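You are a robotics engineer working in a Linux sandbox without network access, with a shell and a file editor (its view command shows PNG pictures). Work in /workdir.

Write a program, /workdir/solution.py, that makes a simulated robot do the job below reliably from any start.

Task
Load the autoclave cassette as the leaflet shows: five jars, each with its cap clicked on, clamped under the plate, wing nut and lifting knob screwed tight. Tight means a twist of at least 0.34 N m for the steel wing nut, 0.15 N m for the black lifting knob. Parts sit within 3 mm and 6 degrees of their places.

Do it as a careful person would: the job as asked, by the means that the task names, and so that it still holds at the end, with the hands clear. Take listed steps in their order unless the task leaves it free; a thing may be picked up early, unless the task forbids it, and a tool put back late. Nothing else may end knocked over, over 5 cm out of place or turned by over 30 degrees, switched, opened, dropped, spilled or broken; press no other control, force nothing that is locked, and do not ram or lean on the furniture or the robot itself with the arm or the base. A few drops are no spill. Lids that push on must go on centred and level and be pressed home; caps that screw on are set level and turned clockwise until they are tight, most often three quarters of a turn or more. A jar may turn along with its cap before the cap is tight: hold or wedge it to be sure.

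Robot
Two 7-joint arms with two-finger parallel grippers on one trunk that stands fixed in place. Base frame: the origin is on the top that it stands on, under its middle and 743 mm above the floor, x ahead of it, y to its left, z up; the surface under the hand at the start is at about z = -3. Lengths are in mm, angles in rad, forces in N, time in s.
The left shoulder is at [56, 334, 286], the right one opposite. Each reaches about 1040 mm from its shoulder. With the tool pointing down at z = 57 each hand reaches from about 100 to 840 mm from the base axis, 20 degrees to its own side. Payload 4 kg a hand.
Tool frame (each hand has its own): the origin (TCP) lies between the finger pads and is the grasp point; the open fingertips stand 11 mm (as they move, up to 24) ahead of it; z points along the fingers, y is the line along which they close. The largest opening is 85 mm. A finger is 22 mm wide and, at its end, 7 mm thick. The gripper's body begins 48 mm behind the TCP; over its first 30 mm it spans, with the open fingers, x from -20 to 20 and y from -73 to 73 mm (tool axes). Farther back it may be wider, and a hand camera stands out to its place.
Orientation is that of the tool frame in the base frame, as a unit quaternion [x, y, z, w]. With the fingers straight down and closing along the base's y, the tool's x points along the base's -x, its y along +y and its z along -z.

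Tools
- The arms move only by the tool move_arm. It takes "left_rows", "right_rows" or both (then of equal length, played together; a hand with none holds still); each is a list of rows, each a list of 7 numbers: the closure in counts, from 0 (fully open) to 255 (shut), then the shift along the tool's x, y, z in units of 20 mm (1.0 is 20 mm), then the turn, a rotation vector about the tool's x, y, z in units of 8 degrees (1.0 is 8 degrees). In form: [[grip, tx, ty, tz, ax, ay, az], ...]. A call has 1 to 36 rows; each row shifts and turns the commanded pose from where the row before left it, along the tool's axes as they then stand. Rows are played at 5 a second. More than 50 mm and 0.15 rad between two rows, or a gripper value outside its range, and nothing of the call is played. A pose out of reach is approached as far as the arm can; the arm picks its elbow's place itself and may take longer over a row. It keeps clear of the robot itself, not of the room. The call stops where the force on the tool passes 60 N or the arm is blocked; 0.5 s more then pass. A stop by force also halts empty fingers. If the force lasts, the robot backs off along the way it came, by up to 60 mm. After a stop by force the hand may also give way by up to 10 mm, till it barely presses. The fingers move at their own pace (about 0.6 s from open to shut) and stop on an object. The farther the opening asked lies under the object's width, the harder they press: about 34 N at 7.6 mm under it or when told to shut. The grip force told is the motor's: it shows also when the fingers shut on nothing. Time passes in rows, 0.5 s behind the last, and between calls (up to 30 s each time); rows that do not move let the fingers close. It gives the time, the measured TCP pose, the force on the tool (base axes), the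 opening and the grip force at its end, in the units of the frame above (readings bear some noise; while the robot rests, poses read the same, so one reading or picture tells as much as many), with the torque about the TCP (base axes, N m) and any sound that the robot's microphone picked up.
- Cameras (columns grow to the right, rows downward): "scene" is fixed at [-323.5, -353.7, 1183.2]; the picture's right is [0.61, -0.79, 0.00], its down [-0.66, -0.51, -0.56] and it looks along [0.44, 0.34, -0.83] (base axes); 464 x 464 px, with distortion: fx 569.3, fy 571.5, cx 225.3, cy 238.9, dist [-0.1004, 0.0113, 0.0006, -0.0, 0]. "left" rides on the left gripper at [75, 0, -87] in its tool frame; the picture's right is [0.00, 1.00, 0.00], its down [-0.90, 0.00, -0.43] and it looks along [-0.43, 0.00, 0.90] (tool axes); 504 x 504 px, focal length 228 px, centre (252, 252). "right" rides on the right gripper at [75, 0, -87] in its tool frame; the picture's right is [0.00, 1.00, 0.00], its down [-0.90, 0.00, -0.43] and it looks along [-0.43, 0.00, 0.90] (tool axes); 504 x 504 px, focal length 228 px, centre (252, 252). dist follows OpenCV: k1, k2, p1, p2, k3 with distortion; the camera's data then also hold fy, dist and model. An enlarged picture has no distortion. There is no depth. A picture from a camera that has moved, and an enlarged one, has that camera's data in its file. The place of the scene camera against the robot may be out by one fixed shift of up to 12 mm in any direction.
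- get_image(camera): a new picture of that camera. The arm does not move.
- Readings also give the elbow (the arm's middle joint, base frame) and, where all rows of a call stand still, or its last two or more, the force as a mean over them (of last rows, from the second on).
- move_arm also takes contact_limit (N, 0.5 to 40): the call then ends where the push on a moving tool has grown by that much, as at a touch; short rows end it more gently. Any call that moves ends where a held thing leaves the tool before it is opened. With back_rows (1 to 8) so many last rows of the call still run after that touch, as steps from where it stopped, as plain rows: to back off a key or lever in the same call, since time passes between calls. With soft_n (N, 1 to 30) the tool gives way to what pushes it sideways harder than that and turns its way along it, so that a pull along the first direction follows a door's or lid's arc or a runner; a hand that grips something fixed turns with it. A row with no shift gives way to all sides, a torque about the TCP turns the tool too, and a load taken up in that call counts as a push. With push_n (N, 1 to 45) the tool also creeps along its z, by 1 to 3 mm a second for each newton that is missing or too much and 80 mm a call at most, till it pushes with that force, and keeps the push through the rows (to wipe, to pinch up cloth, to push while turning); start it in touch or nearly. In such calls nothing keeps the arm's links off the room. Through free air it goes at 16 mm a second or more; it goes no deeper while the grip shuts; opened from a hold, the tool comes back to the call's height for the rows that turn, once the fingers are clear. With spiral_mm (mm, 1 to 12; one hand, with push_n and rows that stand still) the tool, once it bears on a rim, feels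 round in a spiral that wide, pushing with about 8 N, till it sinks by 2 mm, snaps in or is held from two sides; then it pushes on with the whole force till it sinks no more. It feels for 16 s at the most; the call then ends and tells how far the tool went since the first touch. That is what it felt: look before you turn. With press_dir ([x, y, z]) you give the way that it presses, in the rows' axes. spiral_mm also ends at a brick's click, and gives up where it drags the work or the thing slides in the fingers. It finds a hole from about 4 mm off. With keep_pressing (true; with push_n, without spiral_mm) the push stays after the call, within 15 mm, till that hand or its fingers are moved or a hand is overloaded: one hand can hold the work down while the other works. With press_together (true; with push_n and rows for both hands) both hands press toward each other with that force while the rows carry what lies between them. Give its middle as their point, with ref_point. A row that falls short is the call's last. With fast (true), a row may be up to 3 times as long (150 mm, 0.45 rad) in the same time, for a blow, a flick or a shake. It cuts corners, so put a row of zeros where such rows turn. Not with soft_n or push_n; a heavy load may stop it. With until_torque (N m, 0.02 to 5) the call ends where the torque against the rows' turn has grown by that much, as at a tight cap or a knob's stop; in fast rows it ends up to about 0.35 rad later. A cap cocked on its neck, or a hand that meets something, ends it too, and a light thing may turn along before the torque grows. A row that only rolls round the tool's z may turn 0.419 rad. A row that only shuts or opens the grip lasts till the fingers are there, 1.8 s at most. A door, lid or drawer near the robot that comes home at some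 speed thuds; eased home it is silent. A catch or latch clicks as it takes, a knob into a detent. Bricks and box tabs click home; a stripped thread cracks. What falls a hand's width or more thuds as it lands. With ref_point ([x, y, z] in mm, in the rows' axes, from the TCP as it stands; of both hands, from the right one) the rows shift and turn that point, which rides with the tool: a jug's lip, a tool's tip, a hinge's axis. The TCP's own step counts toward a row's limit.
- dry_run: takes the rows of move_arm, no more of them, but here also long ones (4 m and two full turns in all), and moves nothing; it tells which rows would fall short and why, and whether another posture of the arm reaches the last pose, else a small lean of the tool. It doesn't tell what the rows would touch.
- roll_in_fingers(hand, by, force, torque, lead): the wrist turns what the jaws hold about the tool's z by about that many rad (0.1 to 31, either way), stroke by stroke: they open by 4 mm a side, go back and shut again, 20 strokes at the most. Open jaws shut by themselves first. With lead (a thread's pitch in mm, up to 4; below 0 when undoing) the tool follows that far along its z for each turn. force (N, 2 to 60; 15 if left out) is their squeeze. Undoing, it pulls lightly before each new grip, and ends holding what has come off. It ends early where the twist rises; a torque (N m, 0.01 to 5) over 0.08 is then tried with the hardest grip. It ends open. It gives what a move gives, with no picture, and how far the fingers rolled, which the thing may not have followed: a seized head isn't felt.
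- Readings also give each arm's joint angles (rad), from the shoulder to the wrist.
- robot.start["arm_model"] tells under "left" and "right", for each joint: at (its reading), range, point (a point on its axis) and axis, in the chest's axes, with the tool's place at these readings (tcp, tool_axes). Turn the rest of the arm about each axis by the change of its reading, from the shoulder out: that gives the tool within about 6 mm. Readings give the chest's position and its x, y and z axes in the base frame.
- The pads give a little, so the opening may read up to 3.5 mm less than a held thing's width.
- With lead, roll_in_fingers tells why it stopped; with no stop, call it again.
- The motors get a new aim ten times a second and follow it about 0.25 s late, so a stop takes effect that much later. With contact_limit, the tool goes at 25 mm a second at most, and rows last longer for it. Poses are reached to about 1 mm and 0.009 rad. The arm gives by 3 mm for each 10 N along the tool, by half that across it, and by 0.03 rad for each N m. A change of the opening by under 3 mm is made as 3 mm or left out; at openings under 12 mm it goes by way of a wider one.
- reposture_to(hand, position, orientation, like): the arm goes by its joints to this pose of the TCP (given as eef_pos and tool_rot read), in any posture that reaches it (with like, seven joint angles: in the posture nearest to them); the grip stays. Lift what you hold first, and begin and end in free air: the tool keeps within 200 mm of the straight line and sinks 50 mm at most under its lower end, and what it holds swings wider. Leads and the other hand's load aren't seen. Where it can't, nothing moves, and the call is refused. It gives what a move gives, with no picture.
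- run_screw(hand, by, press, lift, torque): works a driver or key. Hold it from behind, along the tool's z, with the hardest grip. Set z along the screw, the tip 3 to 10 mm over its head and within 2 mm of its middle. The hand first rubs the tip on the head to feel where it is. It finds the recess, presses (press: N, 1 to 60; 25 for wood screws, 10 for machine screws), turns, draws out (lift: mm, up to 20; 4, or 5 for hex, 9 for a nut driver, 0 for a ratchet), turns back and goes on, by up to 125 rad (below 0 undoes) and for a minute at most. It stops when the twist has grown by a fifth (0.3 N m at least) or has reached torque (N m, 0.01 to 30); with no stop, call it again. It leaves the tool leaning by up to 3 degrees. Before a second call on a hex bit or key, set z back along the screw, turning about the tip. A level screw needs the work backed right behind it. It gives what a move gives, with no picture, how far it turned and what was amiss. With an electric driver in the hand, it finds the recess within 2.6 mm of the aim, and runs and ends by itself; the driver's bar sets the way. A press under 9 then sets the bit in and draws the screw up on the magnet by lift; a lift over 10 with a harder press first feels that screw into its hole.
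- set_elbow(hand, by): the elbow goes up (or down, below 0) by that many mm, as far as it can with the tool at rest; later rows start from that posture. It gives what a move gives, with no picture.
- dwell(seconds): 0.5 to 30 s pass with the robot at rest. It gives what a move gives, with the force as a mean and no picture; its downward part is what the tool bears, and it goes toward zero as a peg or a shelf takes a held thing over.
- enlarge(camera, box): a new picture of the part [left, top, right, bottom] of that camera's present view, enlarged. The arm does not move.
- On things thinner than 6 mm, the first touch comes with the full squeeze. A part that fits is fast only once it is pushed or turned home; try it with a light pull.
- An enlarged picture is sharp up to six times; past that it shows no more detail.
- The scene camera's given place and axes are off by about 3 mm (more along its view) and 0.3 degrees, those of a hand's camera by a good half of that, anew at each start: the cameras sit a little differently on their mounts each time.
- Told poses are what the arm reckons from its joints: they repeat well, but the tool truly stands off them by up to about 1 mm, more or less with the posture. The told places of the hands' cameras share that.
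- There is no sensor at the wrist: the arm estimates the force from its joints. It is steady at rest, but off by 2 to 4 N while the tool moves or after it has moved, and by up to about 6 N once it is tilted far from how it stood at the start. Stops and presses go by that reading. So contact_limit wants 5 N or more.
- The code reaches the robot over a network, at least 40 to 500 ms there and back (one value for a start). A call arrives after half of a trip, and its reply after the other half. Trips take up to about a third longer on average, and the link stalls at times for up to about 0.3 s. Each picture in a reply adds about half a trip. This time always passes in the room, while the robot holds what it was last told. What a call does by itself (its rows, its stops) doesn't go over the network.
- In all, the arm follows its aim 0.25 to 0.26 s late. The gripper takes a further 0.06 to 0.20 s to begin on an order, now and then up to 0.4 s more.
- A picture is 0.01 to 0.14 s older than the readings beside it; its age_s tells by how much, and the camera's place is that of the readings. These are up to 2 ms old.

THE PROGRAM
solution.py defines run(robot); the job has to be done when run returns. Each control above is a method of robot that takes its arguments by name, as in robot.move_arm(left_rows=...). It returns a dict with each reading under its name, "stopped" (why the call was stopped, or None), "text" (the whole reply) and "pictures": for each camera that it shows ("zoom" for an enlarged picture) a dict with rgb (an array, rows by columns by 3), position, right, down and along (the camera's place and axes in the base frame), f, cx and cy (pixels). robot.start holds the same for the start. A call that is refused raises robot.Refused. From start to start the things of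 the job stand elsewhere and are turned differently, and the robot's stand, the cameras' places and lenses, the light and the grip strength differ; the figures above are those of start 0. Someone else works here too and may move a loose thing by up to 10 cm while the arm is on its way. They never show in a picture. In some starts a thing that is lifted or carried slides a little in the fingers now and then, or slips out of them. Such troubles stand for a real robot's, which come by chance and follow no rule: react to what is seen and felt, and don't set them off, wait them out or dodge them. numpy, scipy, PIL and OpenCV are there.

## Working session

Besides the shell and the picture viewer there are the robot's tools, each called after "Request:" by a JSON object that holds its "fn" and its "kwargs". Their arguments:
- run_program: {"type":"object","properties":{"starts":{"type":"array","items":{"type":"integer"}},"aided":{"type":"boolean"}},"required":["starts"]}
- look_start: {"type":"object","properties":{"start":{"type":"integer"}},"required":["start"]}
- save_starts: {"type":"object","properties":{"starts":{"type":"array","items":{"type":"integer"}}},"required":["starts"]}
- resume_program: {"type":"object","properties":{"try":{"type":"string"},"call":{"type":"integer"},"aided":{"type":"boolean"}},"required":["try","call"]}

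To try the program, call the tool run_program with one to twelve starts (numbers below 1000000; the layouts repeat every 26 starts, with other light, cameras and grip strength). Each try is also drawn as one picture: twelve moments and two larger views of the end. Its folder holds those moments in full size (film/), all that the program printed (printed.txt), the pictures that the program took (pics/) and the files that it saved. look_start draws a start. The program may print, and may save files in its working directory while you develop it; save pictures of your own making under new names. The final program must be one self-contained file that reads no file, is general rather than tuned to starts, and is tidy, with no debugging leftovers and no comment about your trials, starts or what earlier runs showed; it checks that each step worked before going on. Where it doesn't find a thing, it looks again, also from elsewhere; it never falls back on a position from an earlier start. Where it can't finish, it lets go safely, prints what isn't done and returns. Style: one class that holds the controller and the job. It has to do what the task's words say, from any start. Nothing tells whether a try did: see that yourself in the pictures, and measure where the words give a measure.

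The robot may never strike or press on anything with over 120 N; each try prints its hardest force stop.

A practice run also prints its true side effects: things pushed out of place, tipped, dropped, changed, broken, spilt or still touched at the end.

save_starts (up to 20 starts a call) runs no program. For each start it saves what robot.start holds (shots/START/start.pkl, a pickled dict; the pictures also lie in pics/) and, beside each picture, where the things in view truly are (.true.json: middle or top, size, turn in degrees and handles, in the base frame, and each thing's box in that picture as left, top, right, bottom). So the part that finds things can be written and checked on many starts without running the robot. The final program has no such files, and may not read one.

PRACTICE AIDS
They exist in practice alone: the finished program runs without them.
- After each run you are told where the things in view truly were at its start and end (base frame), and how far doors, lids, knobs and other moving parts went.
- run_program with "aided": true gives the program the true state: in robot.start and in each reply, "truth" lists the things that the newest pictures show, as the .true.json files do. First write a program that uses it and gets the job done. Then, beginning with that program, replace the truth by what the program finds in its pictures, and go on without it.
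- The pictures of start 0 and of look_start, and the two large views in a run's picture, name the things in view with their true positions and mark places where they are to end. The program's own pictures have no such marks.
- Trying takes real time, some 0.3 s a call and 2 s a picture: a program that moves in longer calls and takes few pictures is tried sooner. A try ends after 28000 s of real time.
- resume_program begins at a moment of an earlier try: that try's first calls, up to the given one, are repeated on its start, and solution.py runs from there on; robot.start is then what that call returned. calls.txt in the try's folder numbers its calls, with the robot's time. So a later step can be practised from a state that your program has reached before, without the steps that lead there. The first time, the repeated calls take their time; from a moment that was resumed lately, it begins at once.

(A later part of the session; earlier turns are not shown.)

View /workdir/out/m1.png

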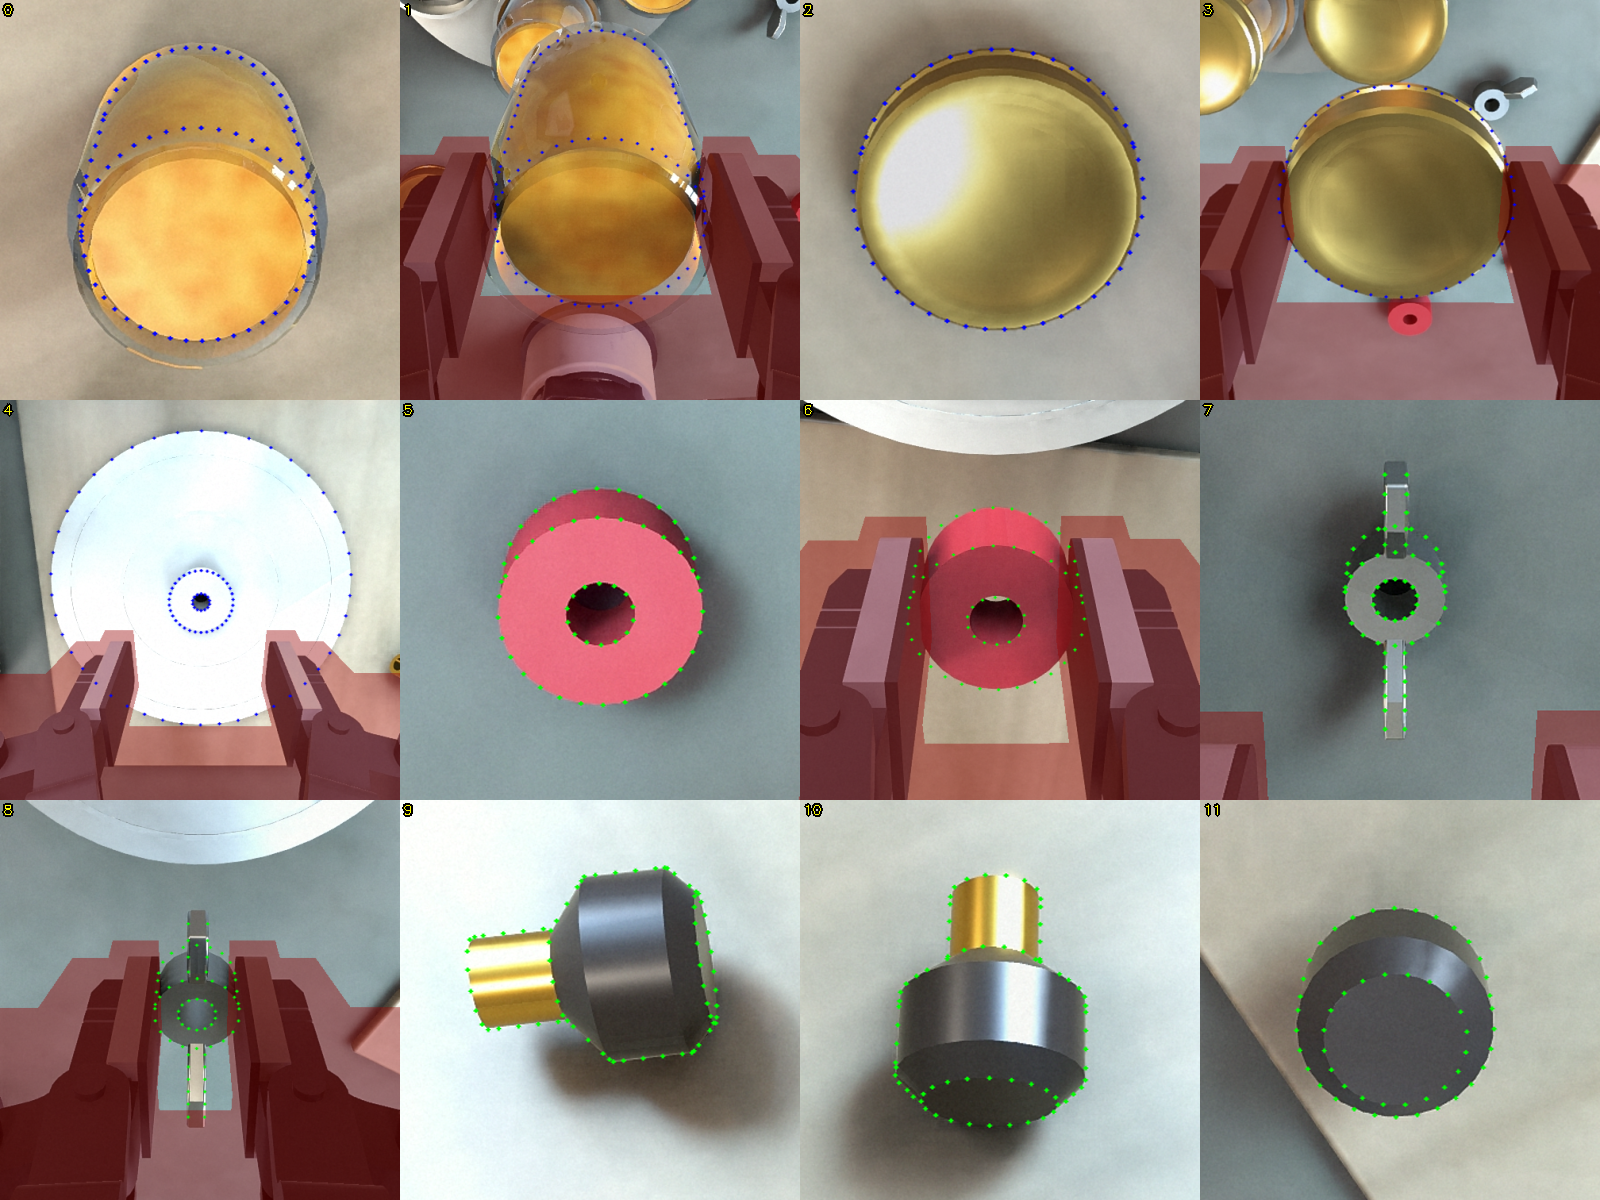

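```bash
cd /workdir && wc -l loader.py && sed -n 1,420p loader.py
```

```text
1041 loader.py
"""Loads the autoclave cassette: jars, caps, plate, buffer ring, wing nut, lifting knob.

Lengths are in mm, angles in rad.  A pose is a pair (position, 3x3 axes).  A thing
is a namespace with its kind and the pose (p, R) of the middle of its foot.
"""
from types import SimpleNamespace as Record

import cv2
import numpy as np
from scipy.optimize import least_squares
from scipy.spatial.transform import Rotation

HANDS = ("left", "right")
UP = np.array([0.0, 0.0, 1.0])
SIDEWAYS = np.array([0.0, 1.0, 0.0])
DOWNWARD = np.diag([-1.0, 1.0, -1.0])
DEG = np.pi / 180
UPPER_ARM, FOREARM = 421.0, 314.0
WRIST = 310.0                 # from the wrist's centre to the TCP
WRIST_REACH = (252.0, 712.0)  # from the shoulder to the wrist's centre
PARKING = {"left": (230.0, 230.0, 150.0), "right": (320.0, -30.0, 210.0)}  # from the shoulder

# The cassette, with heights counted from the table.
POCKET_CIRCLE = 60.0
FLOOR, ROD_TOP = 12.0, 142.0
SEAT = {"jar": 12.0, "cap": 74.0, "plate": 85.0, "ring": 105.0, "nut": 117.0}
BOARD = np.array([245.0, 290.0, 8.0])
PITCH = 1.25
FAINT = 3.0                   # the gradient, in levels a pixel, at which an edge counts half
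GIVE = 0.3                    # of the arm along the tool, in mm for each N
NUT_TWIST, KNOB_TWIST = 0.55, 0.3   # N m, with a margin over what counts as tight
RELEASE = 11.0                # how much wider than a thing the jaws open to let it go

# How each part is taken: the width and the height of the band that the pads hold, how far the
# fingertips should and must pass its middle, the jaws' opening before and during the hold,
# and how far the hand may lean against the part's axis while fitting it.
PARTS = {
    "jar": Record(radius=25.5, height=70, width=50.6, band=52, depth=(7, 3), ajar=68, shut=0, lean=21),
    "cap": Record(radius=26, height=11.5, width=52, band=5.5, depth=(3.5, -1), ajar=66, shut=44, lean=21),
    "plate": Record(radius=86, height=20, width=33.6, band=13, depth=(6.5, 3), ajar=50, shut=0, lean=11),
    "ring": Record(radius=14, height=12, width=28, band=6, depth=(4, -2.5), ajar=42, shut=22, lean=11),
    "nut": Record(radius=26, height=21, width=18, band=7, depth=(5, -3.5), ajar=34, shut=0, lean=1),
    "knob": Record(radius=14, height=34, width=27.5, band=24, depth=(8, 2), ajar=44, shut=0, lean=1),
}

# What the cameras see of each thing: a profile of (radius, height) turned round its axis, sharp
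# circles (radius, height, and x, y if off the axis), polylines, and the height up to which it is
# of a strong, warm colour.  Of a jar they see the paste.
POCKETS = [(POCKET_CIRCLE * np.cos(a), POCKET_CIRCLE * np.sin(a)) for a in np.arange(5) * 72 * DEG]
WING = [(9, 14), (20, 21), (26, 19)]
SHAPES = {
    "jar": Record(profile=[(23, 3), (23, 52), (21.5, 62)], circles=[(21.5, 62)], lines=[], warm=70),
    "cap": Record(profile=[(26, 0.5), (26, 9)], circles=[], lines=[], warm=12),
    "ring": Record(profile=[(14, 0), (14, 12)], circles=[(14, 12), (4.6, 12)], lines=[], warm=13),
    "knob": Record(profile=[(7, 0), (7, 12), (14, 18), (14, 30), (10, 34)], circles=[(10, 34), (7, 12)],
                   lines=[], warm=11.5),
    "nut": Record(profile=[(9, 0), (9, 14)], circles=[(9, 14), (4, 14)], warm=-1,
                  lines=[[(x * end, y, z) for x, z in WING] for end in (-1, 1) for y in (-1.8, 1.8)]),
    "plate": Record(profile=[(86, 0), (86, 4), (17, 4.1), (17, 20)], circles=[(17, 20), (4.6, 20)],
                    lines=[], warm=-1),
    "cassette": Record(profile=[(92, 0), (92, 10)], lines=[], warm=-1,
                       circles=[(r, h, *xy) for xy in POCKETS for r, h in ((10.8, 12), (31, 22))]),
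    "dots": Record(profile=[], circles=[(10.8, 12, *xy) for xy in POCKETS], lines=[], warm=-1),
    "board": Record(profile=[], circles=[], warm=-1,
                    lines=[[BOARD * (x / 2, y / 2, 1) for x, y in ((1, 1), (-1, 1), (-1, -1), (1, -1), (1, 1))]]),
    "leaflet": Record(profile=[], circles=[], warm=-1,
                      lines=[[(60, -210, 119), (0, -210, 0), (0, 210, 0), (60, 210, 119)]]),
}


def turn(axis, angle):
    """Rotation matrices about an axis, for one angle or many."""
    return Rotation.from_rotvec(np.multiply.outer(angle, axis)).as_matrix()


def swing(a, b):
    """The least rotation that takes unit vector a to unit vector b."""
    axis = np.cross(a, b)
    size = np.linalg.norm(axis)
    return turn(axis / size if size > 1e-9 else np.array([1.0, 0, 0]), np.arctan2(size, np.dot(a, b)))


def rotvec(R):
    return Rotation.from_matrix(R).as_rotvec()


def wrap(angle):
    return (angle + np.pi) % (2 * np.pi) - np.pi


def ring_of(radius, height, n):
    """n points round the z axis."""
    a = np.arange(n) * 2 * np.pi / n
    return np.stack([radius * np.cos(a), radius * np.sin(a), np.full(n, float(height))], -1)


def tool_axes(heading, pitch=0.0):
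    """Fingers down with the camera behind the heading, then pitched toward the camera."""
    return turn(UP, heading) @ turn(SIDEWAYS, pitch) @ DOWNWARD


def heading_of(R):
    """The heading that the tool would have if it were swung upright."""
    x, z = R[..., 0], R[..., 2]
    flat = x[..., :2] + (x[..., 2] / (1 - z[..., 2]))[..., None] * z[..., :2]
    return np.arctan2(-flat[..., 1], -flat[..., 0])


def fingertip(width):
    """How far the fingertips stand ahead of the TCP at an opening."""
    return 0.94 * np.sqrt(57.15 ** 2 - (width / 2 - 5) ** 2) - 29.5


def hand_spheres(width):
    """Spheres (x, y, z, radius) that cover the hand and wrist; the first twelve are fingertip corners."""
    tip, half = fingertip(width), width / 2
    both = (-1, 1)
    spheres = [(x, s * (half + y), tip, 0) for s in both for x in (-11, 0, 11) for y in (0, 7)]
    spheres += [(x, s * (half + 6.5), tip - z, 6.5) for s in both for x in (-5, 5) for z in (11, 23, 35)]
    for s in both:
        spheres += [(0, s * (half + 19), tip - 51, 14), (0, s * (half * 0.7 + 31), -56, 14),
                    (0, s * (half * 0.35 + 45), -78, 14), (0, s * (half / 2 + 12), -48, 20), (0, s * 22, -75, 22)]
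    spheres += [(0, 0, -z, 40) for z in (120, 150, 180, 210, 240)] + [(0, 0, -275, 50), (0, 0, -WRIST, 55)]
    spheres += [(-44, 0, -92, 17), (-44, 0, -112, 17), (83, 0, -97, 21), (55, 0, -113, 12)]
    spheres += [(62, y, -148, 22) for y in (-30, 0, 30)]
    return np.array(spheres, float)


def camera_of(picture):
    return Record(rgb=np.asarray(picture["rgb"], np.uint8), p=np.array(picture["position"], float),
                  R=np.array([picture[axis] for axis in ("right", "down", "along")], float).T,
                  f=picture["f"], c=np.array([picture["cx"], picture["cy"]]) - 0.5)


def corrected(camera, correction):
    """The camera shifted and turned in its own axes."""
    return Record(**{**vars(camera), "p": camera.p + camera.R @ correction[:3],
                     "R": camera.R @ turn(correction[3:], 1.0)})


def project(camera, points):
    local = (points - camera.p) @ camera.R
    return camera.c + camera.f * local[..., :2] / np.maximum(local[..., 2:], 1.0)


def cast(camera, pixels, height):
    """Where the rays through pixels meet a level plane."""
    flat = (np.asarray(pixels, float) - camera.c) / camera.f
    rays = flat @ camera.R[:, :2].T + camera.R[:, 2]
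    return camera.p + rays * ((height - camera.p[2]) / np.minimum(rays[..., 2:], -1e-3))


def hand_mask(camera):
    """One where the picture is not hidden by the hand's own fingers."""
    tip, half, (p, R) = fingertip(camera.width), camera.width / 2, camera.tool
    blocks = [[(12.5, half - 1, half + 9, tip + 1), (12.5, half - 1, half + 9, tip - 42)],
              [(14, half, half + 16, tip - 9), (15, half, half + 22, tip - 50)],
              [(21, half - 2, half + 34, tip - 36), (21, 0, 75, -72)], [(33, 0, 45, -45), (38, 0, 45, -90)]]
    mask = np.ones(camera.rgb.shape[:2], np.float32)
    for block in blocks:
        for side in (-1, 1):
            corners = [(s * x, side * y, z) for x, *ys, z in block for y in ys for s in (-1, 1)]
            cv2.fillConvexPoly(mask, cv2.convexHull(project(camera, p + corners @ R.T).astype(np.int32)), 0)
    return mask


def analyse(camera):
    """Adds to a picture its colour gradients, its thin edges, and where it is strongly and warmly coloured."""
    camera.free = hand_mask(camera)
    smooth = cv2.GaussianBlur(camera.rgb.astype(np.float32) / 255, (0, 0), 0.9)
    lab = cv2.cvtColor(smooth, cv2.COLOR_RGB2Lab) * np.float32([2.55, 2, 2])
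    gx, gy = (cv2.Sobel(lab, cv2.CV_32F, *order, scale=1 / 8) for order in ((1, 0), (0, 1)))
    camera.tensor = np.dstack([(gx * gx).sum(-1), (gx * gy).sum(-1), (gy * gy).sum(-1)]) * camera.free[..., None]
    xx, xy, yy = np.moveaxis(camera.tensor, -1, 0)
    size = np.sqrt(xx + yy) + 1e-6
    thin = cv2.Canny((gx * 16).astype(np.int16), (gy * 16).astype(np.int16), 20, 40, L2gradient=True) > 0
    # An edge is a vector at twice its angle, so that its two senses add up and clutter cancels.
    camera.edges = np.dstack([xx - yy, 2 * xy]) * (thin / size / (size + FAINT))[..., None]
    hue, saturation, value = np.moveaxis(cv2.cvtColor(smooth, cv2.COLOR_RGB2HSV), -1, 0)
    camera.warm = (np.clip((saturation - 0.36) / 0.14, 0, 1) * ((hue < 68) | (hue > 335)) * (value > 0.13)
                   * camera.free).astype(np.float32)
    camera.blurred = {}
    return camera


def edge_map(camera, sigma):
    """The edges, spread over about sigma pixels, with the warmth and the hand's mask."""
    sigma = 1.4 ** max(0, round(np.log(sigma) / np.log(1.4)))
    if sigma not in camera.blurred:
        spread = cv2.GaussianBlur(camera.edges, (0, 0), sigma) * (2.5 * sigma)
        stack = np.dstack([spread, cv2.GaussianBlur(camera.warm, (0, 0), sigma / 2), camera.free])
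        stack[[0, -1]] = stack[:, [0, -1]] = 0
        camera.blurred[sigma] = stack
    return camera.blurred[sigma]


def blocked(profile, points, rays):
    """Whether rays from points pass through a turned body."""
    if not profile:
        return np.zeros(len(points), bool)
    radii, heights = np.transpose(profile)
    path = points[:, None] + rays[:, None] * np.geomspace(0.6, 2 * radii.max() + heights[-1], 22)[:, None]
    inside = np.hypot(path[..., 0], path[..., 1]) < np.interp(path[..., 2], heights, radii, 0, 0) - 0.15
    return inside.any(-1)


def contour(thing, camera):
    """The edges of a thing that a camera sees: points, normals in the picture, and which have warmth inside."""
    shape, eye = SHAPES[thing.kind], (camera.p - thing.p) @ thing.R
    points, tangents, sharp = [], [], []
    for circle in dict.fromkeys(shape.circles + shape.profile):
        ring = ring_of(1, 0, int(np.clip(circle[0] * 2, 14, 44)))
        points.append(ring * circle[0] + [*(circle[2:] or (0, 0)), circle[1]])
        tangents.append(np.cross(UP, ring))
        sharp += [circle in shape.circles] * len(ring)
    segments = [(a, b, True) for line in shape.lines for a, b in zip(line, line[1:])]
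    for (r0, h0), (r1, h1) in zip(shape.profile, shape.profile[1:]):
        cosine = (r0 + (r1 - r0) / (h1 - h0) * (eye[2] - h0)) / (np.hypot(*eye[:2]) + 1e-6)
        for a in np.arctan2(eye[1], eye[0]) + np.arccos(np.clip(cosine, -1, 1)) * np.array([-1, 1]):
            if abs(cosine) < 0.95 and h1 - h0 > 3:
                segments.append((*((r * np.cos(a), r * np.sin(a), h) for r, h in ((r0, h0), (r1, h1))), False))
    for a, b, is_sharp in segments:
        along = np.subtract(b, a)
        n = int(np.clip(np.linalg.norm(np.cross(along, eye - a)) / np.linalg.norm(eye - a) / 2.5, 1, 40))
        points.append(a + along * (np.arange(n)[:, None] + 0.5) / n)
        tangents.append(np.tile(along / np.linalg.norm(along), (n, 1)))
        sharp += [is_sharp] * n
    points, tangents = np.vstack(points), np.vstack(tangents)
    rays = (eye - points) / np.linalg.norm(eye - points, axis=-1, keepdims=True)
    outline = ~blocked(shape.profile, points, -rays)
    keep = ~blocked(shape.profile, points, rays) & (outline | sharp)
    points, tangents, outline = points[keep], tangents[keep], outline[keep]
    world = thing.p + points @ thing.R.T
    pixels = project(camera, world)
    normals = (project(camera, world + 0.1 * tangents @ thing.R.T) - pixels)[:, ::-1] * [1, -1]
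    outward = pixels - project(camera, thing.p + points[:, 2:] * thing.R[:, 2])
    normals /= np.copysign(np.linalg.norm(normals, axis=-1) + 1e-9, (normals * outward).sum(-1))[:, None]
    return world, normals, outline & (points[:, 2] < shape.warm)


def agreement(thing, pictures, shifts, blur):
    """How well the pictures show a thing at each of several shifts: in its edges, and in its colour."""
    sums = np.zeros((4, len(shifts)))
    for camera in pictures:
        world, normals, warm = contour(thing, camera)
        local = ((world - camera.p) @ camera.R).astype(np.float32)
        scale = camera.f / max(np.median(local[:, 2]), 50)
        local = local + (shifts @ camera.R).astype(np.float32)[:, None]
        pixels = np.float32(camera.c) + np.float32(camera.f) * local[..., :2] / np.maximum(local[..., 2:], 1)
        stack = edge_map(camera, blur * scale)
        seen = cv2.remap(stack, pixels, None, cv2.INTER_LINEAR)
        nx, ny = np.float32(normals).T
        sums[0] += np.minimum(seen[..., 0] * (nx * nx - ny * ny) + seen[..., 1] * 2 * nx * ny, 0.8).sum(-1) / 0.8
        sums[1] += seen[..., 3].sum(-1) + 0.1 * len(world) / len(pictures)
        if warm.any():
            step = np.float32(normals[warm] * max(1.5, max(blur, 2.5) * scale))
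            inner, outer = (cv2.remap(stack, pixels[:, warm] + s * step, None, cv2.INTER_LINEAR) for s in (-1, 1))
            sums[2] += (inner - outer)[..., 2].sum(-1)
            sums[3] += inner[..., 3].sum(-1) + 0.1 * warm.sum() / len(pictures)
    return sums[0] / (sums[1] + 1e-6), sums[2] / (sums[3] + 3)


def refine(thing, pictures, spread, reach=3.0, axes=np.eye(3), camera_spread=np.full(6, 1e-6)):
    """Fits a thing's pose to the nearest edges in the pictures.

    The spread says how far it may shift and turn along the axes; camera_spread does the same for
    a correction that all the cameras share.  Returns the fitted thing and that correction.
    """
    spread, change = np.r_[spread, camera_spread], np.zeros(12)
    pivot = thing.p + thing.R[:, 2] * (PARTS[thing.kind].band if thing.kind in PARTS else 0)

    def moved():
        spin = turn(axes @ change[3:6], 1.0)
        return Record(kind=thing.kind, p=pivot + axes @ change[:3] + spin @ (thing.p - pivot), R=spin @ thing.R)

    for window in (reach, reach / 2.5, min(0.6, reach / 4)):
        slopes, offsets, weights, grain = [], [], [], []
        for camera in (corrected(picture, change[6:]) for picture in pictures):
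            world, normals, _ = contour(moved(), camera)
            local = (world - camera.p) @ camera.R
            depth = np.maximum(local[:, 2:], 1)
            pull = np.c_[normals, -(normals * local[:, :2] / depth).sum(-1)] @ camera.R.T * camera.f / depth
            scale = np.linalg.norm(pull, axis=-1, keepdims=True)
            pull /= scale
            along = np.linspace(-1, 1, 61) * np.maximum(2.5 * window * scale, 3)
            pixels = project(camera, world)[:, None] + along[..., None] * normals[:, None]
            xx, xy, yy = np.moveaxis(cv2.remap(camera.tensor, np.float32(pixels), None, cv2.INTER_CUBIC), -1, 0)
            nx, ny = normals.T[..., None]
            size = np.sqrt(np.maximum(0, (xx - yy) * (nx * nx - ny * ny) + 4 * xy * nx * ny - 0.5 * (xx + yy)))
            peak = (size[:, 1:-1] > size[:, :-2]) & (size[:, 1:-1] >= size[:, 2:])
            weights.append(peak * (size / (size + FAINT))[:, 1:-1] ** 2)
            offsets.append((along / scale)[:, 1:-1])
            grain.append(np.maximum(0.3, 0.7 / scale))
            slopes.append(np.c_[pull @ axes, np.cross(world - pivot - axes @ change[:3], pull) @ axes,
                                -pull @ camera.R, -np.cross(world - camera.p, pull) @ camera.R])
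        slopes, offsets, weights, grain = map(np.vstack, (slopes, offsets, weights, grain))
        offsets = offsets + (slopes @ change)[:, None]
        for sigma in np.geomspace(window, window / 2.5, 6):
            sigma = np.maximum(sigma, grain)
            belief = weights * np.exp(-0.5 * ((offsets - (slopes @ change)[:, None]) / sigma) ** 2)
            belief /= (belief.sum(-1, keepdims=True) + 0.1) * sigma ** 2 * 6
            change = np.linalg.solve(slopes.T * belief.sum(-1) @ slopes + np.diag(spread ** -2.0),
                                     slopes.T @ (belief * offsets).sum(-1))
    fitted = moved()
    fitted.edges, fitted.colour = (score[0] for score in agreement(
        fitted, [corrected(picture, change[6:]) for picture in pictures], np.zeros((1, 3)), 0.5))
    return fitted, change[6:]


class CassetteLoader:
    """The arm controller, the vision and the job."""

    def __init__(self, robot):
        self.robot = robot
        self.state = robot.start
        chest = np.array(robot.start["chest position"], float)
        self.shoulder = {}
        for hand in HANDS:
            points = np.array(robot.start["arm_model"][hand]["point"], float)
            self.shoulder[hand] = chest + [*points[0, :2], points[1, 2]]
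        self.aim = {hand: self.pose(hand) for hand in HANDS}
        self.mount, self.correction = {}, {hand: np.zeros(6) for hand in HANDS}
        for hand, (p, R) in self.aim.items():
            camera = camera_of(robot.start["pictures"][hand])
            self.mount[hand] = Record(p=(camera.p - p) @ R, R=R.T @ camera.R, f=camera.f, c=camera.c,
                                      size=len(camera.rgb))
        self.opening = dict.fromkeys(HANDS, 85.0)
        self.held = dict.fromkeys(HANDS)
        self.parked = dict.fromkeys(HANDS, False)
        self.sounds = []
        self.knocks = 0
        self.table = -3.0
        self.things = []
        self.boards = []
        self.leaflet = None
        self.cassette = None
        self.filled = {"jar": set(), "cap": set()}
        self.stacked = []

    # ------------------------------------------------------------------ moving

    def call(self, control, **arguments):
        reply = getattr(self.robot, control)(**arguments)
        if "left_eef_pos" in reply:
            self.state = reply
        if reply.get("heard"):
            self.sounds += [sound.strip() for sound in str(reply["heard"]).split(",")]
        return reply

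    def pose(self, hand):
        return (np.array(self.state[hand + "_eef_pos"], float),
                Rotation.from_quat(self.state[hand + "_tool_rot"]).as_matrix())

    def rows(self, hand, poses, step, angle=0.145):
        """Rows of move_arm that lead from the commanded pose through the poses."""
        grip = float(np.clip(round((85.2 - self.opening[hand]) / 0.336), 0, 255)) if self.opening[hand] else 255.0
        rows, (p0, R0) = [], self.aim[hand]
        for p, R in poses:
            spin = rotvec(R0.T @ R)
            n = int(max(1, np.ceil(np.linalg.norm(p - p0) / step), np.ceil(np.linalg.norm(spin) / angle)))
            for i in range(n):
                shift = (R0 @ turn(spin, i / n)).T @ (p - p0) / n
                rows.append([grip, *(shift / 20).tolist(), *(spin / n / (8 * DEG)).tolist()])
            p0, R0 = p, R
        return rows

    def play(self, hand, poses, step=49.0, rest=0, angle=0.145, **options):
        """Moves through the poses.  Returns why the move ended early, or None."""
        start, end = self.aim[hand][0], poses[-1]
        rows = self.rows(hand, list(poses) + [end] * rest, step, angle)
        self.parked[hand] = False
        for first in range(0, len(rows), 36):
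            reply = self.call("move_arm", **{hand + "_rows": rows[first:first + 36]}, **options)
            trouble = reply["stopped"] or next((key for key in reply if "out of reach" in key), None)
            if trouble:
                break
        p, R = self.pose(hand)
        way = end[0] - start
        if trouble and "row's line" in trouble and len(poses) == 1 and way.any():
            self.aim[hand] = (start + way * np.dot(p - start, way) / np.dot(way, way), end[1])
        elif trouble:
            self.aim[hand] = (p, R)
        elif rest and not options:
            # The commanded pose is never told, so it is re-estimated whenever the hand rests in free air.
            error, twist = p - end[0], rotvec(R @ end[1].T)
            gain = 1.0 if np.linalg.norm(error) > 2.5 or np.linalg.norm(twist) > 0.015 else 0.3
            self.aim[hand] = (end[0] + gain * error, turn(twist, gain) @ end[1])
        else:
            self.aim[hand] = end
        return trouble

    def shift(self, hand, by, **options):
        p, R = self.aim[hand]
        return self.play(hand, [(p + by, R)], **options)

    def jaws(self, hand, width):
        """Sets the opening (0 shuts the jaws) and returns the opening reached."""
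        self.opening[hand] = width
        self.play(hand, [self.aim[hand]])
        return self.state[hand + "_gripper_width"]

    def feasible(self, hand, poses):
        """Asks the arm whether it can follow the poses from where it stands."""
        rows = self.rows(hand, poses, 400.0, 1.0)
        try:
            return "every row is in reach" in self.call("dry_run", **{hand + "_rows": rows})["text"]
        except self.robot.Refused:
            return False

    def arm_terms(self, hand, p, R):
        """The wrist's distance from the shoulder, its bearing, and the tool's roll from mid-range."""
        wrist = p - WRIST * R[..., 2] - self.shoulder[hand]
        bearing = np.arctan2(wrist[..., 1], wrist[..., 0])
        return np.linalg.norm(wrist, axis=-1), bearing, wrap(heading_of(R) - bearing - np.pi)

    def in_reach(self, hand, p, R, slack=0.0):
        """Whether poses lie in the arm's reach with the elbow up and the wrist well bent."""
        distance, bearing, roll = self.arm_terms(hand, p, R)
        rise = np.arcsin(((p - WRIST * R[..., 2])[..., 2] - self.shoulder[hand][2]) / distance)
        dip = np.arccos(np.clip((FOREARM ** 2 + distance ** 2 - UPPER_ARM ** 2) / (2 * FOREARM * distance), -1, 1)) - rise
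```

```bash
cd /workdir && sed -n 420,760p loader.py
```

```text
        dip = np.arccos(np.clip((FOREARM ** 2 + distance ** 2 - UPPER_ARM ** 2) / (2 * FOREARM * distance), -1, 1)) - rise
        ahead, aside, up = np.moveaxis(np.einsum("...i,...ij->...j", R[..., 2], turn(UP, bearing)), -1, 0)
        bend = -ahead * np.sin(dip) - up * np.cos(dip) + 0.45 * np.abs(aside)
        return ((distance > WRIST_REACH[0] - 4 * slack) & (distance < WRIST_REACH[1] + 10 * slack)
                & (np.abs(roll) < (155 + 30 * slack) * DEG) & (np.abs(bearing) < 125 * DEG) & (bend > 0.22 - 0.08 * slack))

    def present_roll(self, hand):
        """The roll from mid-range, on the branch that the wrist's joints are on."""
        joints = self.state[hand + "_joint angles"]
        rough = (joints[6] + joints[4] * np.cos(joints[5])) * (-1 if hand == "left" else 1)
        return rough + wrap(self.arm_terms(hand, *self.aim[hand])[2] - rough)

    def sweep(self, hand, start, end, arc):
        """Poses from start to end, straight or round the shoulder, that never roll through the wrist's stop."""
        bearings = [self.arm_terms(hand, *pose)[1] for pose in (start, end)]
        headings = [bearings[0] + self.present_roll(hand), bearings[1] + self.arm_terms(hand, *end)[2]]
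        hub = self.shoulder[hand] * [1, 1, 0]
        frames = [turn(UP, -b * arc) for b in bearings]
        places = [F @ (pose[0] - hub) for F, pose in zip(frames, (start, end))]
        leans = [F @ pose[1][:, 2] for F, pose in zip(frames, (start, end))]

        def pose_at(t):
            F = turn(UP, arc * np.interp(t, (0, 1), bearings))
            lean = F @ (leans[0] + t * (leans[1] - leans[0]))
            R = swing(-UP, lean / np.linalg.norm(lean)) @ tool_axes(np.interp(t, (0, 1), headings) + np.pi)
            return hub + F @ (places[0] + t * (places[1] - places[0])), R

        fine = [pose_at(t) for t in np.linspace(0, 1, 13)]
        rows = max(max(np.linalg.norm(b[0] - a[0]) / 48, np.linalg.norm(rotvec(a[1].T @ b[1])) / 0.14)
                   for a, b in zip(fine, fine[1:])) * 12
        return [pose_at(t) for t in np.linspace(0, 1, int(rows) + 2)]

    def route(self, hand, goal, then=()):
        """The lowest clear way to the goal (up, across, down) that the arm can follow, or None."""
        start = self.aim[hand]
        if np.linalg.norm(goal[0] - start[0]) < 130 and np.linalg.norm(rotvec(start[1].T @ goal[1])) < 0.5:
            ways = [(start[0][2], goal[0][2], 0)]
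        else:
            ways = []
        floor = (min if self.leaflet else max)(start[0][2], goal[0][2])
        for level in np.arange(floor, max(self.table + 380, floor + 1), 20):
            ways += [(max(level, start[0][2]), max(level, goal[0][2]), arc) for arc in (0, 1)]
        asked = 0
        for z0, z1, arc in dict.fromkeys(ways):
            ends = [(np.r_[p[:2], z], R) for (p, R), z in ((start, z0), (goal, z1))]
            across = self.sweep(hand, *ends, arc)
            points = np.array([p for p, _ in across])
            axes = np.array([R for _, R in across])
            if not self.in_reach(hand, points[1:], axes[1:], slack=1.0).all():
                continue
            below = np.linspace(ends[1][0], goal[0], 8)
            points = np.vstack([points, (points[1:] + points[:-1]) / 2, below])
            axes = np.vstack([axes, axes[1:], [goal[1]] * len(below)])
            if self.clearance(points, axes, self.opening[hand], self.held[hand], ground=True).min() < 12:
                continue
            coarse = across[:-1:max(2, len(across) // 12)]
            if self.feasible(hand, coarse + [ends[1], goal] + list(then)):
                rise = [ends[0]] * 2 if z0 > start[0][2] else []
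                return rise + across[1:] + ([ends[1], goal] if z1 > goal[0][2] else [])
            asked += 1
            if asked == 3:
                break
        return None

    def travel(self, hand, goal, then=(), rest=2):
        """Goes to the goal if there is a way there, and on to the poses that are to follow."""
        self.park(HANDS[hand == "left"])
        self.untwist(hand)
        return self.follow(hand, self.route(hand, goal, then), rest)

    def follow(self, hand, way, rest=0):
        """Plays a route in legs, between which the elbow is kept up."""
        if way is None:
            return False
        legs = np.array_split(np.arange(len(way)), len(way) // 24 + 1)
        for leg in legs:
            if self.play(hand, [way[i] for i in leg], rest=rest * (leg is legs[-1])):
                self.knocks += self.holding(hand) or "left the tool" not in self.state["text"]
                if self.knocks > 4:
                    raise RuntimeError("the arm keeps meeting something on its way")
                return False
            self.raise_elbow(hand)
        return True

    def swivel(self, hand):
        """How far the elbow has swung from its highest place round the line from shoulder to wrist."""
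        p, R = self.pose(hand)
        line = p - WRIST * R[:, 2] - self.shoulder[hand]
        side = np.cross(UP, line)
        elbow = self.state[hand + "_elbow"] - self.shoulder[hand]
        return np.arctan2(elbow @ side * np.linalg.norm(line), elbow @ np.cross(line, side))

    def raise_elbow(self, hand):
        if abs(self.swivel(hand)) > 28 * DEG:
            try:
                self.call("set_elbow", hand=hand, by=300)
            except self.robot.Refused:
                pass

    def untwist(self, hand):
        """Brings a wrist that has folded over back to its usual posture, high above the table."""
        joints = self.state[hand + "_joint angles"]
        if (joints[5] > 0 and abs(joints[4]) < 2.3) or self.held[hand]:
            return
        self.shift(hand, UP * max(0.0, self.table + 340 - self.aim[hand][0][2]))
        p, R = self.outward(hand, self.shoulder[hand] + [320, 0, 110])
        self.call("reposture_to", hand=hand, position=p.tolist(), like=[0, 0.3, 0, 1.5, 0, 1.3, 0],
                  orientation=Rotation.from_matrix(R).as_quat().tolist())
        self.aim[hand] = self.pose(hand)

    def park(self, hand):
        """Moves an idle arm up and out of the other's way."""
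        if not self.parked[hand]:
            self.untwist(hand)
            self.follow(hand, self.route(hand, self.outward(hand, self.shoulder[hand] + PARKING[hand])))
        self.parked[hand] = True

    def outward(self, hand, place, roll=0.0, pitch=0.0):
        """The pose at a place whose camera stands on the side away from the shoulder."""
        p = np.array(place, float)
        away = p - self.shoulder[hand]
        return p, tool_axes(np.arctan2(away[1], away[0]) + np.pi + roll, pitch)

    # --------------------------------------------------------------- obstacles

    def pocket(self, index):
        """The point on the table under a pocket's middle."""
        return self.cassette.p + self.cassette.R @ ring_of(POCKET_CIRCLE, 0, 5)[index]

    def posts(self, without):
        """What stands on the table, as upright cylinders (x, y, radius, top)."""
        posts = [(*s[:2], 46, s[2] + 50) for s in self.shoulder.values()] + [(0, 0, 60, self.table + 110)]
        for thing in self.things:
            if thing is without:
                continue
            part, axis = PARTS[thing.kind], thing.R[:, 2]
            rise = part.radius * np.hypot(*axis[:2])
            if thing.kind == "plate":
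                posts += [(*thing.p[:2], 86, thing.p[2] + 5 + rise), (*thing.p[:2], 17, thing.p[2] + 21)]
            else:
                ends = [thing.p + axis * h for h in (0, part.height)]
                top = max(end[2] for end in ends) + rise
                posts += [(*end[:2], part.radius, top) for end in ends[:1 + (rise > 1)]]
        if self.cassette:
            x, y = self.cassette.p[:2]
            posts += [(x, y, 92, self.table + 26), (x, y, 8, self.table + ROD_TOP)]
            posts += [(*self.pocket(i)[:2], 26, self.table + SEAT["plate"]) for i in self.filled["jar"]]
            tops = {"plate": (86, 90), "ring": (17, 117), "nut": (26, 146), "knob": (14, 172)}
            posts += [(x, y, tops[kind][0], self.table + tops[kind][1]) for kind in self.stacked]
        return np.array(posts, float)

    def ground(self, points, margin=1.5):
        """The height of the table or board under points."""
        height = np.full(points.shape[:-1], self.table)
        for board in self.boards:
            local = np.abs((points - board.p) @ board.R)[..., :2]
            height[(local < BOARD[:2] / 2 + margin).all(-1)] = self.table + BOARD[2]
        return height

    def room_distance(self, points):
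        """Distance from the leaflet, and from the basket and the window sill that stand square with it."""
        if self.leaflet is None:
            return np.full(points.shape[:-1], np.inf)
        x, y, z = np.moveaxis((points - self.leaflet.p) @ self.leaflet.R, -1, 0)
        leaflet = np.maximum.reduce([0.45 * z - 0.893 * x, z - 270, np.abs(y) - 225])
        y = y - ((self.cassette.p - self.leaflet.p) @ self.leaflet.R)[1]
        basket = np.maximum.reduce([-x - 35, y + 195, z - 125])
        return np.minimum.reduce([leaflet, basket, y + 590])

    def clearance(self, points, axes, width, held=None, without=None, ground=False):
        """The least distance of the hand, and of what it holds, from all obstacles, for each pose."""
        spheres = hand_spheres(held.width if held else width)
        if held:
            part = PARTS[held.kind]
            hull = np.vstack([ring_of(r, h, int(r / 3.5) + 1) for h in (0, min(part.height, 4 + 66 * (part.radius < 50)))
                              for r in np.arange(part.radius, -1, -21)])
            spheres = np.vstack([spheres, np.c_[held.p + hull @ held.R.T, np.zeros(len(hull))]])
        world = points[:, None] + np.einsum("nij,sj->nsi", axes, spheres[:, :3])
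        posts = self.posts(without)
        side = np.linalg.norm(world[:, :, None, :2] - posts[:, :2], axis=-1) - posts[:, 2]
        above = world[:, :, None, 2] - posts[:, 3]
        distance = np.where((side > 0) & (above > 0), np.hypot(side, above), np.maximum(side, above)).min(-1)
        distance = np.minimum(distance, self.room_distance(world)) - spheres[:, 3]
        height = world[..., 2] - spheres[:, 3] - self.ground(world, 10)
        if not ground:
            height[:, :24] = np.inf
        return np.minimum(distance, height).min(-1)

    # ------------------------------------------------------------ grasp planning

    def grips(self, thing):
        """All ways to put the pads on a thing: (tool axes, point between the pads, width, opening, penalty)."""
        part, axis = PARTS[thing.kind], thing.R[:, 2]

        def fan(frame, spins, leans=(0, 10, 20, 30, 38, 46)):
            leans = turn(SIDEWAYS, np.unique([*leans, *np.negative(leans)]) * DEG)
            spins = turn(UP, np.add.outer((0, 180), spins).ravel() * DEG)
            return (frame @ spins[:, None] @ leans @ DOWNWARD).reshape(-1, 3, 3)

        if abs(axis[2]) < 0.75:
            level, leans = turn(UP, np.arctan2(axis[1], axis[0])), (0, 15, 30, 38, 46, 54)
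            middle = thing.p + part.height / 2 * axis
            point = thing.p + part.band * axis if thing.kind == "knob" else middle
            grips = [(fan(turn(axis, roll * DEG) @ level, [0], leans), point, part.width, part.ajar, abs(roll) / 2)
                     for roll in (0, 14, -14)]
            if thing.kind == "knob":
                grips += [(fan(level, [90], leans), middle, part.height, 50, 70),
                          (fan(level, [18, -18, 32, -32, 72, -72], leans), point, part.width, 54, 45)]
            return grips
        own = thing.R if axis[2] > 0 else thing.R @ DOWNWARD
        point = thing.p + part.band * axis
        if thing.kind == "nut":
            return [(fan(own, [0]), point, part.width, part.ajar, 0),
                    (fan(own, [20, -20, 35, -35]), point, part.width, part.ajar, 4),
                    (fan(own, [90]), thing.p + 15 * axis, 2 * part.radius, 66, 15)]
        # One of the spins runs along the nearest board's edge.
        board = min(self.boards, key=lambda board: np.linalg.norm(board.p - thing.p), default=self.cassette)
        return [(fan(swing(UP, own[:, 2]) @ board.R, np.arange(0, 180, 15)), point, part.width, part.ajar, 0)]

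    def posture_cost(self, hand, places, axes, roll_wanted=0.0):
        distance, _, roll = self.arm_terms(hand, places, axes)
        return (0.8 * (roll - roll_wanted) ** 2 + 8 * np.maximum(0, np.abs(roll) - 2)
                + 1.2 * np.abs(roll - self.present_roll(hand)) * (roll_wanted == 0)
                + 0.04 * np.maximum(0, distance - 620) + 0.1 * np.maximum(0, 275 - distance))

    def grasps(self, thing, hands=HANDS):
        """The clear grasps of a thing that lie in reach, best first.

        A direct grasp lets the hand fit the thing at once; a righting one lets it stand the thing up.
        """
        part, found = PARTS[thing.kind], []
        for axes, point, width, ajar, penalty in self.grips(thing):
            x, z = axes[..., 0], axes[..., 2]
            # A leaning pad holds a flat thing with its lower corner.
            corner = np.clip(-20 * x[:, 2], -6, 6) * (part.height < 25)
            places = point - corner[:, None] * x - (fingertip(width) - part.depth[0]) * z
            tips = np.vstack([hand_spheres(w)[:24] for w in (width - 2, (width + ajar) / 2, ajar)])
            world = places[:, None] + np.einsum("nij,sj->nsi", axes, tips[:, :3])
            lack = np.maximum(0, (self.ground(world) + 1.8 + tips[:, 3] - world[..., 2]).max(-1)) / -z[:, 2]
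            places, depth = places - lack[:, None] * z, part.depth[0] - lack
            back = 62 + max(0, part.height - part.band) * 0.9
            room = np.min([self.clearance(places - b * z, axes, ajar, without=thing) for b in (0, back / 2, back)], 0)
            lean = np.arccos(np.clip(-z @ thing.R[:, 2], -1, 1)) / DEG
            tilt = np.arccos(np.clip(-z[:, 2], -1, 1)) / DEG
            direct = (lean < part.lean) & (penalty == 0) & ((part.lean > 5) | (tilt < 3)) & (depth >= 0)
            righting = (lean < 62) & (penalty < 70)
            cost = (np.where(direct, 0.5 * lean, np.where(righting, 25 + np.maximum(0, lean - 45), 70)) + penalty
                    + 0.12 * tilt + 1.5 * lack + 0.04 * np.maximum(0, 25 - room) ** 2)
            for hand in hands:
                reach = self.in_reach(hand, places, axes) & self.in_reach(hand, places - back * z, axes)
                total = cost + 5 * self.parked[hand] + self.posture_cost(hand, places, axes)
                for i in np.flatnonzero(reach & (room > 3) & (depth >= part.depth[1])):
                    found.append(Record(hand=hand, pose=(places[i], axes[i]), hover=(places[i] - back * z[i], axes[i]),
                                        point=point, width=width, ajar=ajar, cost=total[i],
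                                        direct=direct[i], righting=righting[i]))
        return sorted(found, key=lambda grasp: grasp.cost)

    def placings(self, hand, feet, lying=False, roll_wanted=0.0):
        """The clear tool poses that set the held thing's foot on one of the points, best first."""
        held, R = self.held[hand], self.aim[hand][1]
        axis = R @ held.R[:, 2]
        wanted = axis * [1, 1, 0] / np.hypot(*axis[:2]) if lying else UP
        axes = turn(UP, np.arange(0, 360, 6 if len(feet) == 1 else 15) * DEG) @ swing(axis, wanted) @ R
        places = (np.array(feet)[:, None] - axes @ held.p).reshape(-1, 3)
        axes = np.tile(axes, (len(feet), 1, 1))
        reach = self.in_reach(hand, places, axes) & self.in_reach(hand, places + 60 * UP, axes)
        places, axes = places[reach], axes[reach]
        room = np.min([self.clearance(places - b * axes[..., 2], axes, held.width + RELEASE) for b in (0, 30, 60)], 0)
        cost = (self.posture_cost(hand, places, axes, roll_wanted) + 0.08 * np.maximum(0, 25 - room) ** 2
                + 0.01 * np.linalg.norm(places - self.aim[hand][0], axis=-1))
        on_rod = np.linalg.norm((feet[0] - self.cassette.p)[:2]) < 10
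        return [(places[i], axes[i]) for i in np.argsort(cost) if on_rod or room[i] > 2]

    def free_spots(self, hand, radius):
        """Level, empty places near the cassette where the hand can take a thing from straight above."""
        frame = self.leaflet.R if self.leaflet else np.eye(3)
        grid = np.mgrid[-150:121:30, -360:361:30, 0:1].reshape(3, -1).T
        spots = self.cassette.p + grid @ frame.T
        posts = self.posts(None)
        room = (np.linalg.norm(spots[:, None, :2] - posts[:, :2], axis=-1) - posts[:, 2]).min(-1)
        away = np.linalg.norm((spots - self.shoulder[hand])[:, :2], axis=-1)
        spots[:, 2] = self.ground(spots, radius + 18)
        good = ((spots[:, 2] == self.ground(spots, -radius - 18)) & (room > max(radius + 10, 50))
                & (away > 320) & (away < 580) & (self.room_distance(spots + 60 * UP) > 70))
        return spots[good][np.argsort(-np.minimum(room[good], 90), kind="stable")][:30]

    # ------------------------------------------------------------------ pictures

    def picture(self, hand, point=None, radius=None, box=None):
        """A hand camera's picture, whole or enlarged to a box or to the surroundings of a point."""
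        mount, (p, R) = self.mount[hand], self.pose(hand)
        if point is not None:
            local = (point - p) @ R
            half = np.clip(mount.f * radius / max((local - mount.p) @ mount.R[:, 2], 1), 42, mount.size / 2)
            middle = np.clip(project(mount, local), half, mount.size - half)
            box = [*(middle - half), *(middle + half)]
        if box is None:
            shot = self.call("get_image", camera=hand)["pictures"][hand]
        else:
            shot = self.call("enlarge", camera=hand, box=[float(edge) for edge in box])["pictures"]["zoom"]
        camera = corrected(camera_of(shot), self.correction[hand])
        camera.hand, camera.tool, camera.width = hand, self.pose(hand), self.state[hand + "_gripper_width"]
        return analyse(camera)

    # ------------------------------------------------------- picking and placing

    def lower(self, hand, goal, force=8.0, step=4.5):
        """Moves to a point in a straight line and stops at a touch."""
        return self.play(hand, [(goal, self.aim[hand][1])], step=step, contact_limit=force)

    def foot(self, hand):
        """Where the held thing's foot is."""
        p, R = self.pose(hand)
        return p + R @ self.held[hand].p

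    def sink(self, hand, height, **options):
        """Lowers the held thing's foot toward a height over the table.  Returns how far short it stopped."""
        p, R = self.aim[hand]
        drop = (p + R @ self.held[hand].p)[2] - self.table - height
        self.lower(hand, p - max(drop, 1.0) * UP, **options)
        return self.foot(hand)[2] - self.table - height

    def holding(self, hand):
        """Whether the thing is still between the fingers."""
        held = self.held[hand]
        if held and self.state[hand + "_gripper_width"] < self.opening[hand] + 0.9:
            print(f"the {held.kind} has left the fingers")
            self.held[hand] = None
        return self.held[hand] is not None

    def approach(self, thing):
        """Brings a camera over a thing, on the way to a grasp that the arm can make."""
        grasps = self.grasps(thing)
        for hand in dict.fromkeys(grasp.hand for grasp in grasps):
            tried = []
            for grasp in (grasp for grasp in grasps if grasp.hand == hand):
                p, R = grasp.hover
                if len(tried) == 10 or any(np.linalg.norm(rotvec(R.T @ other)) < 0.3 for other in tried):
                    continue
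                tried.append(R)
                self.opening[hand] = grasp.ajar
```

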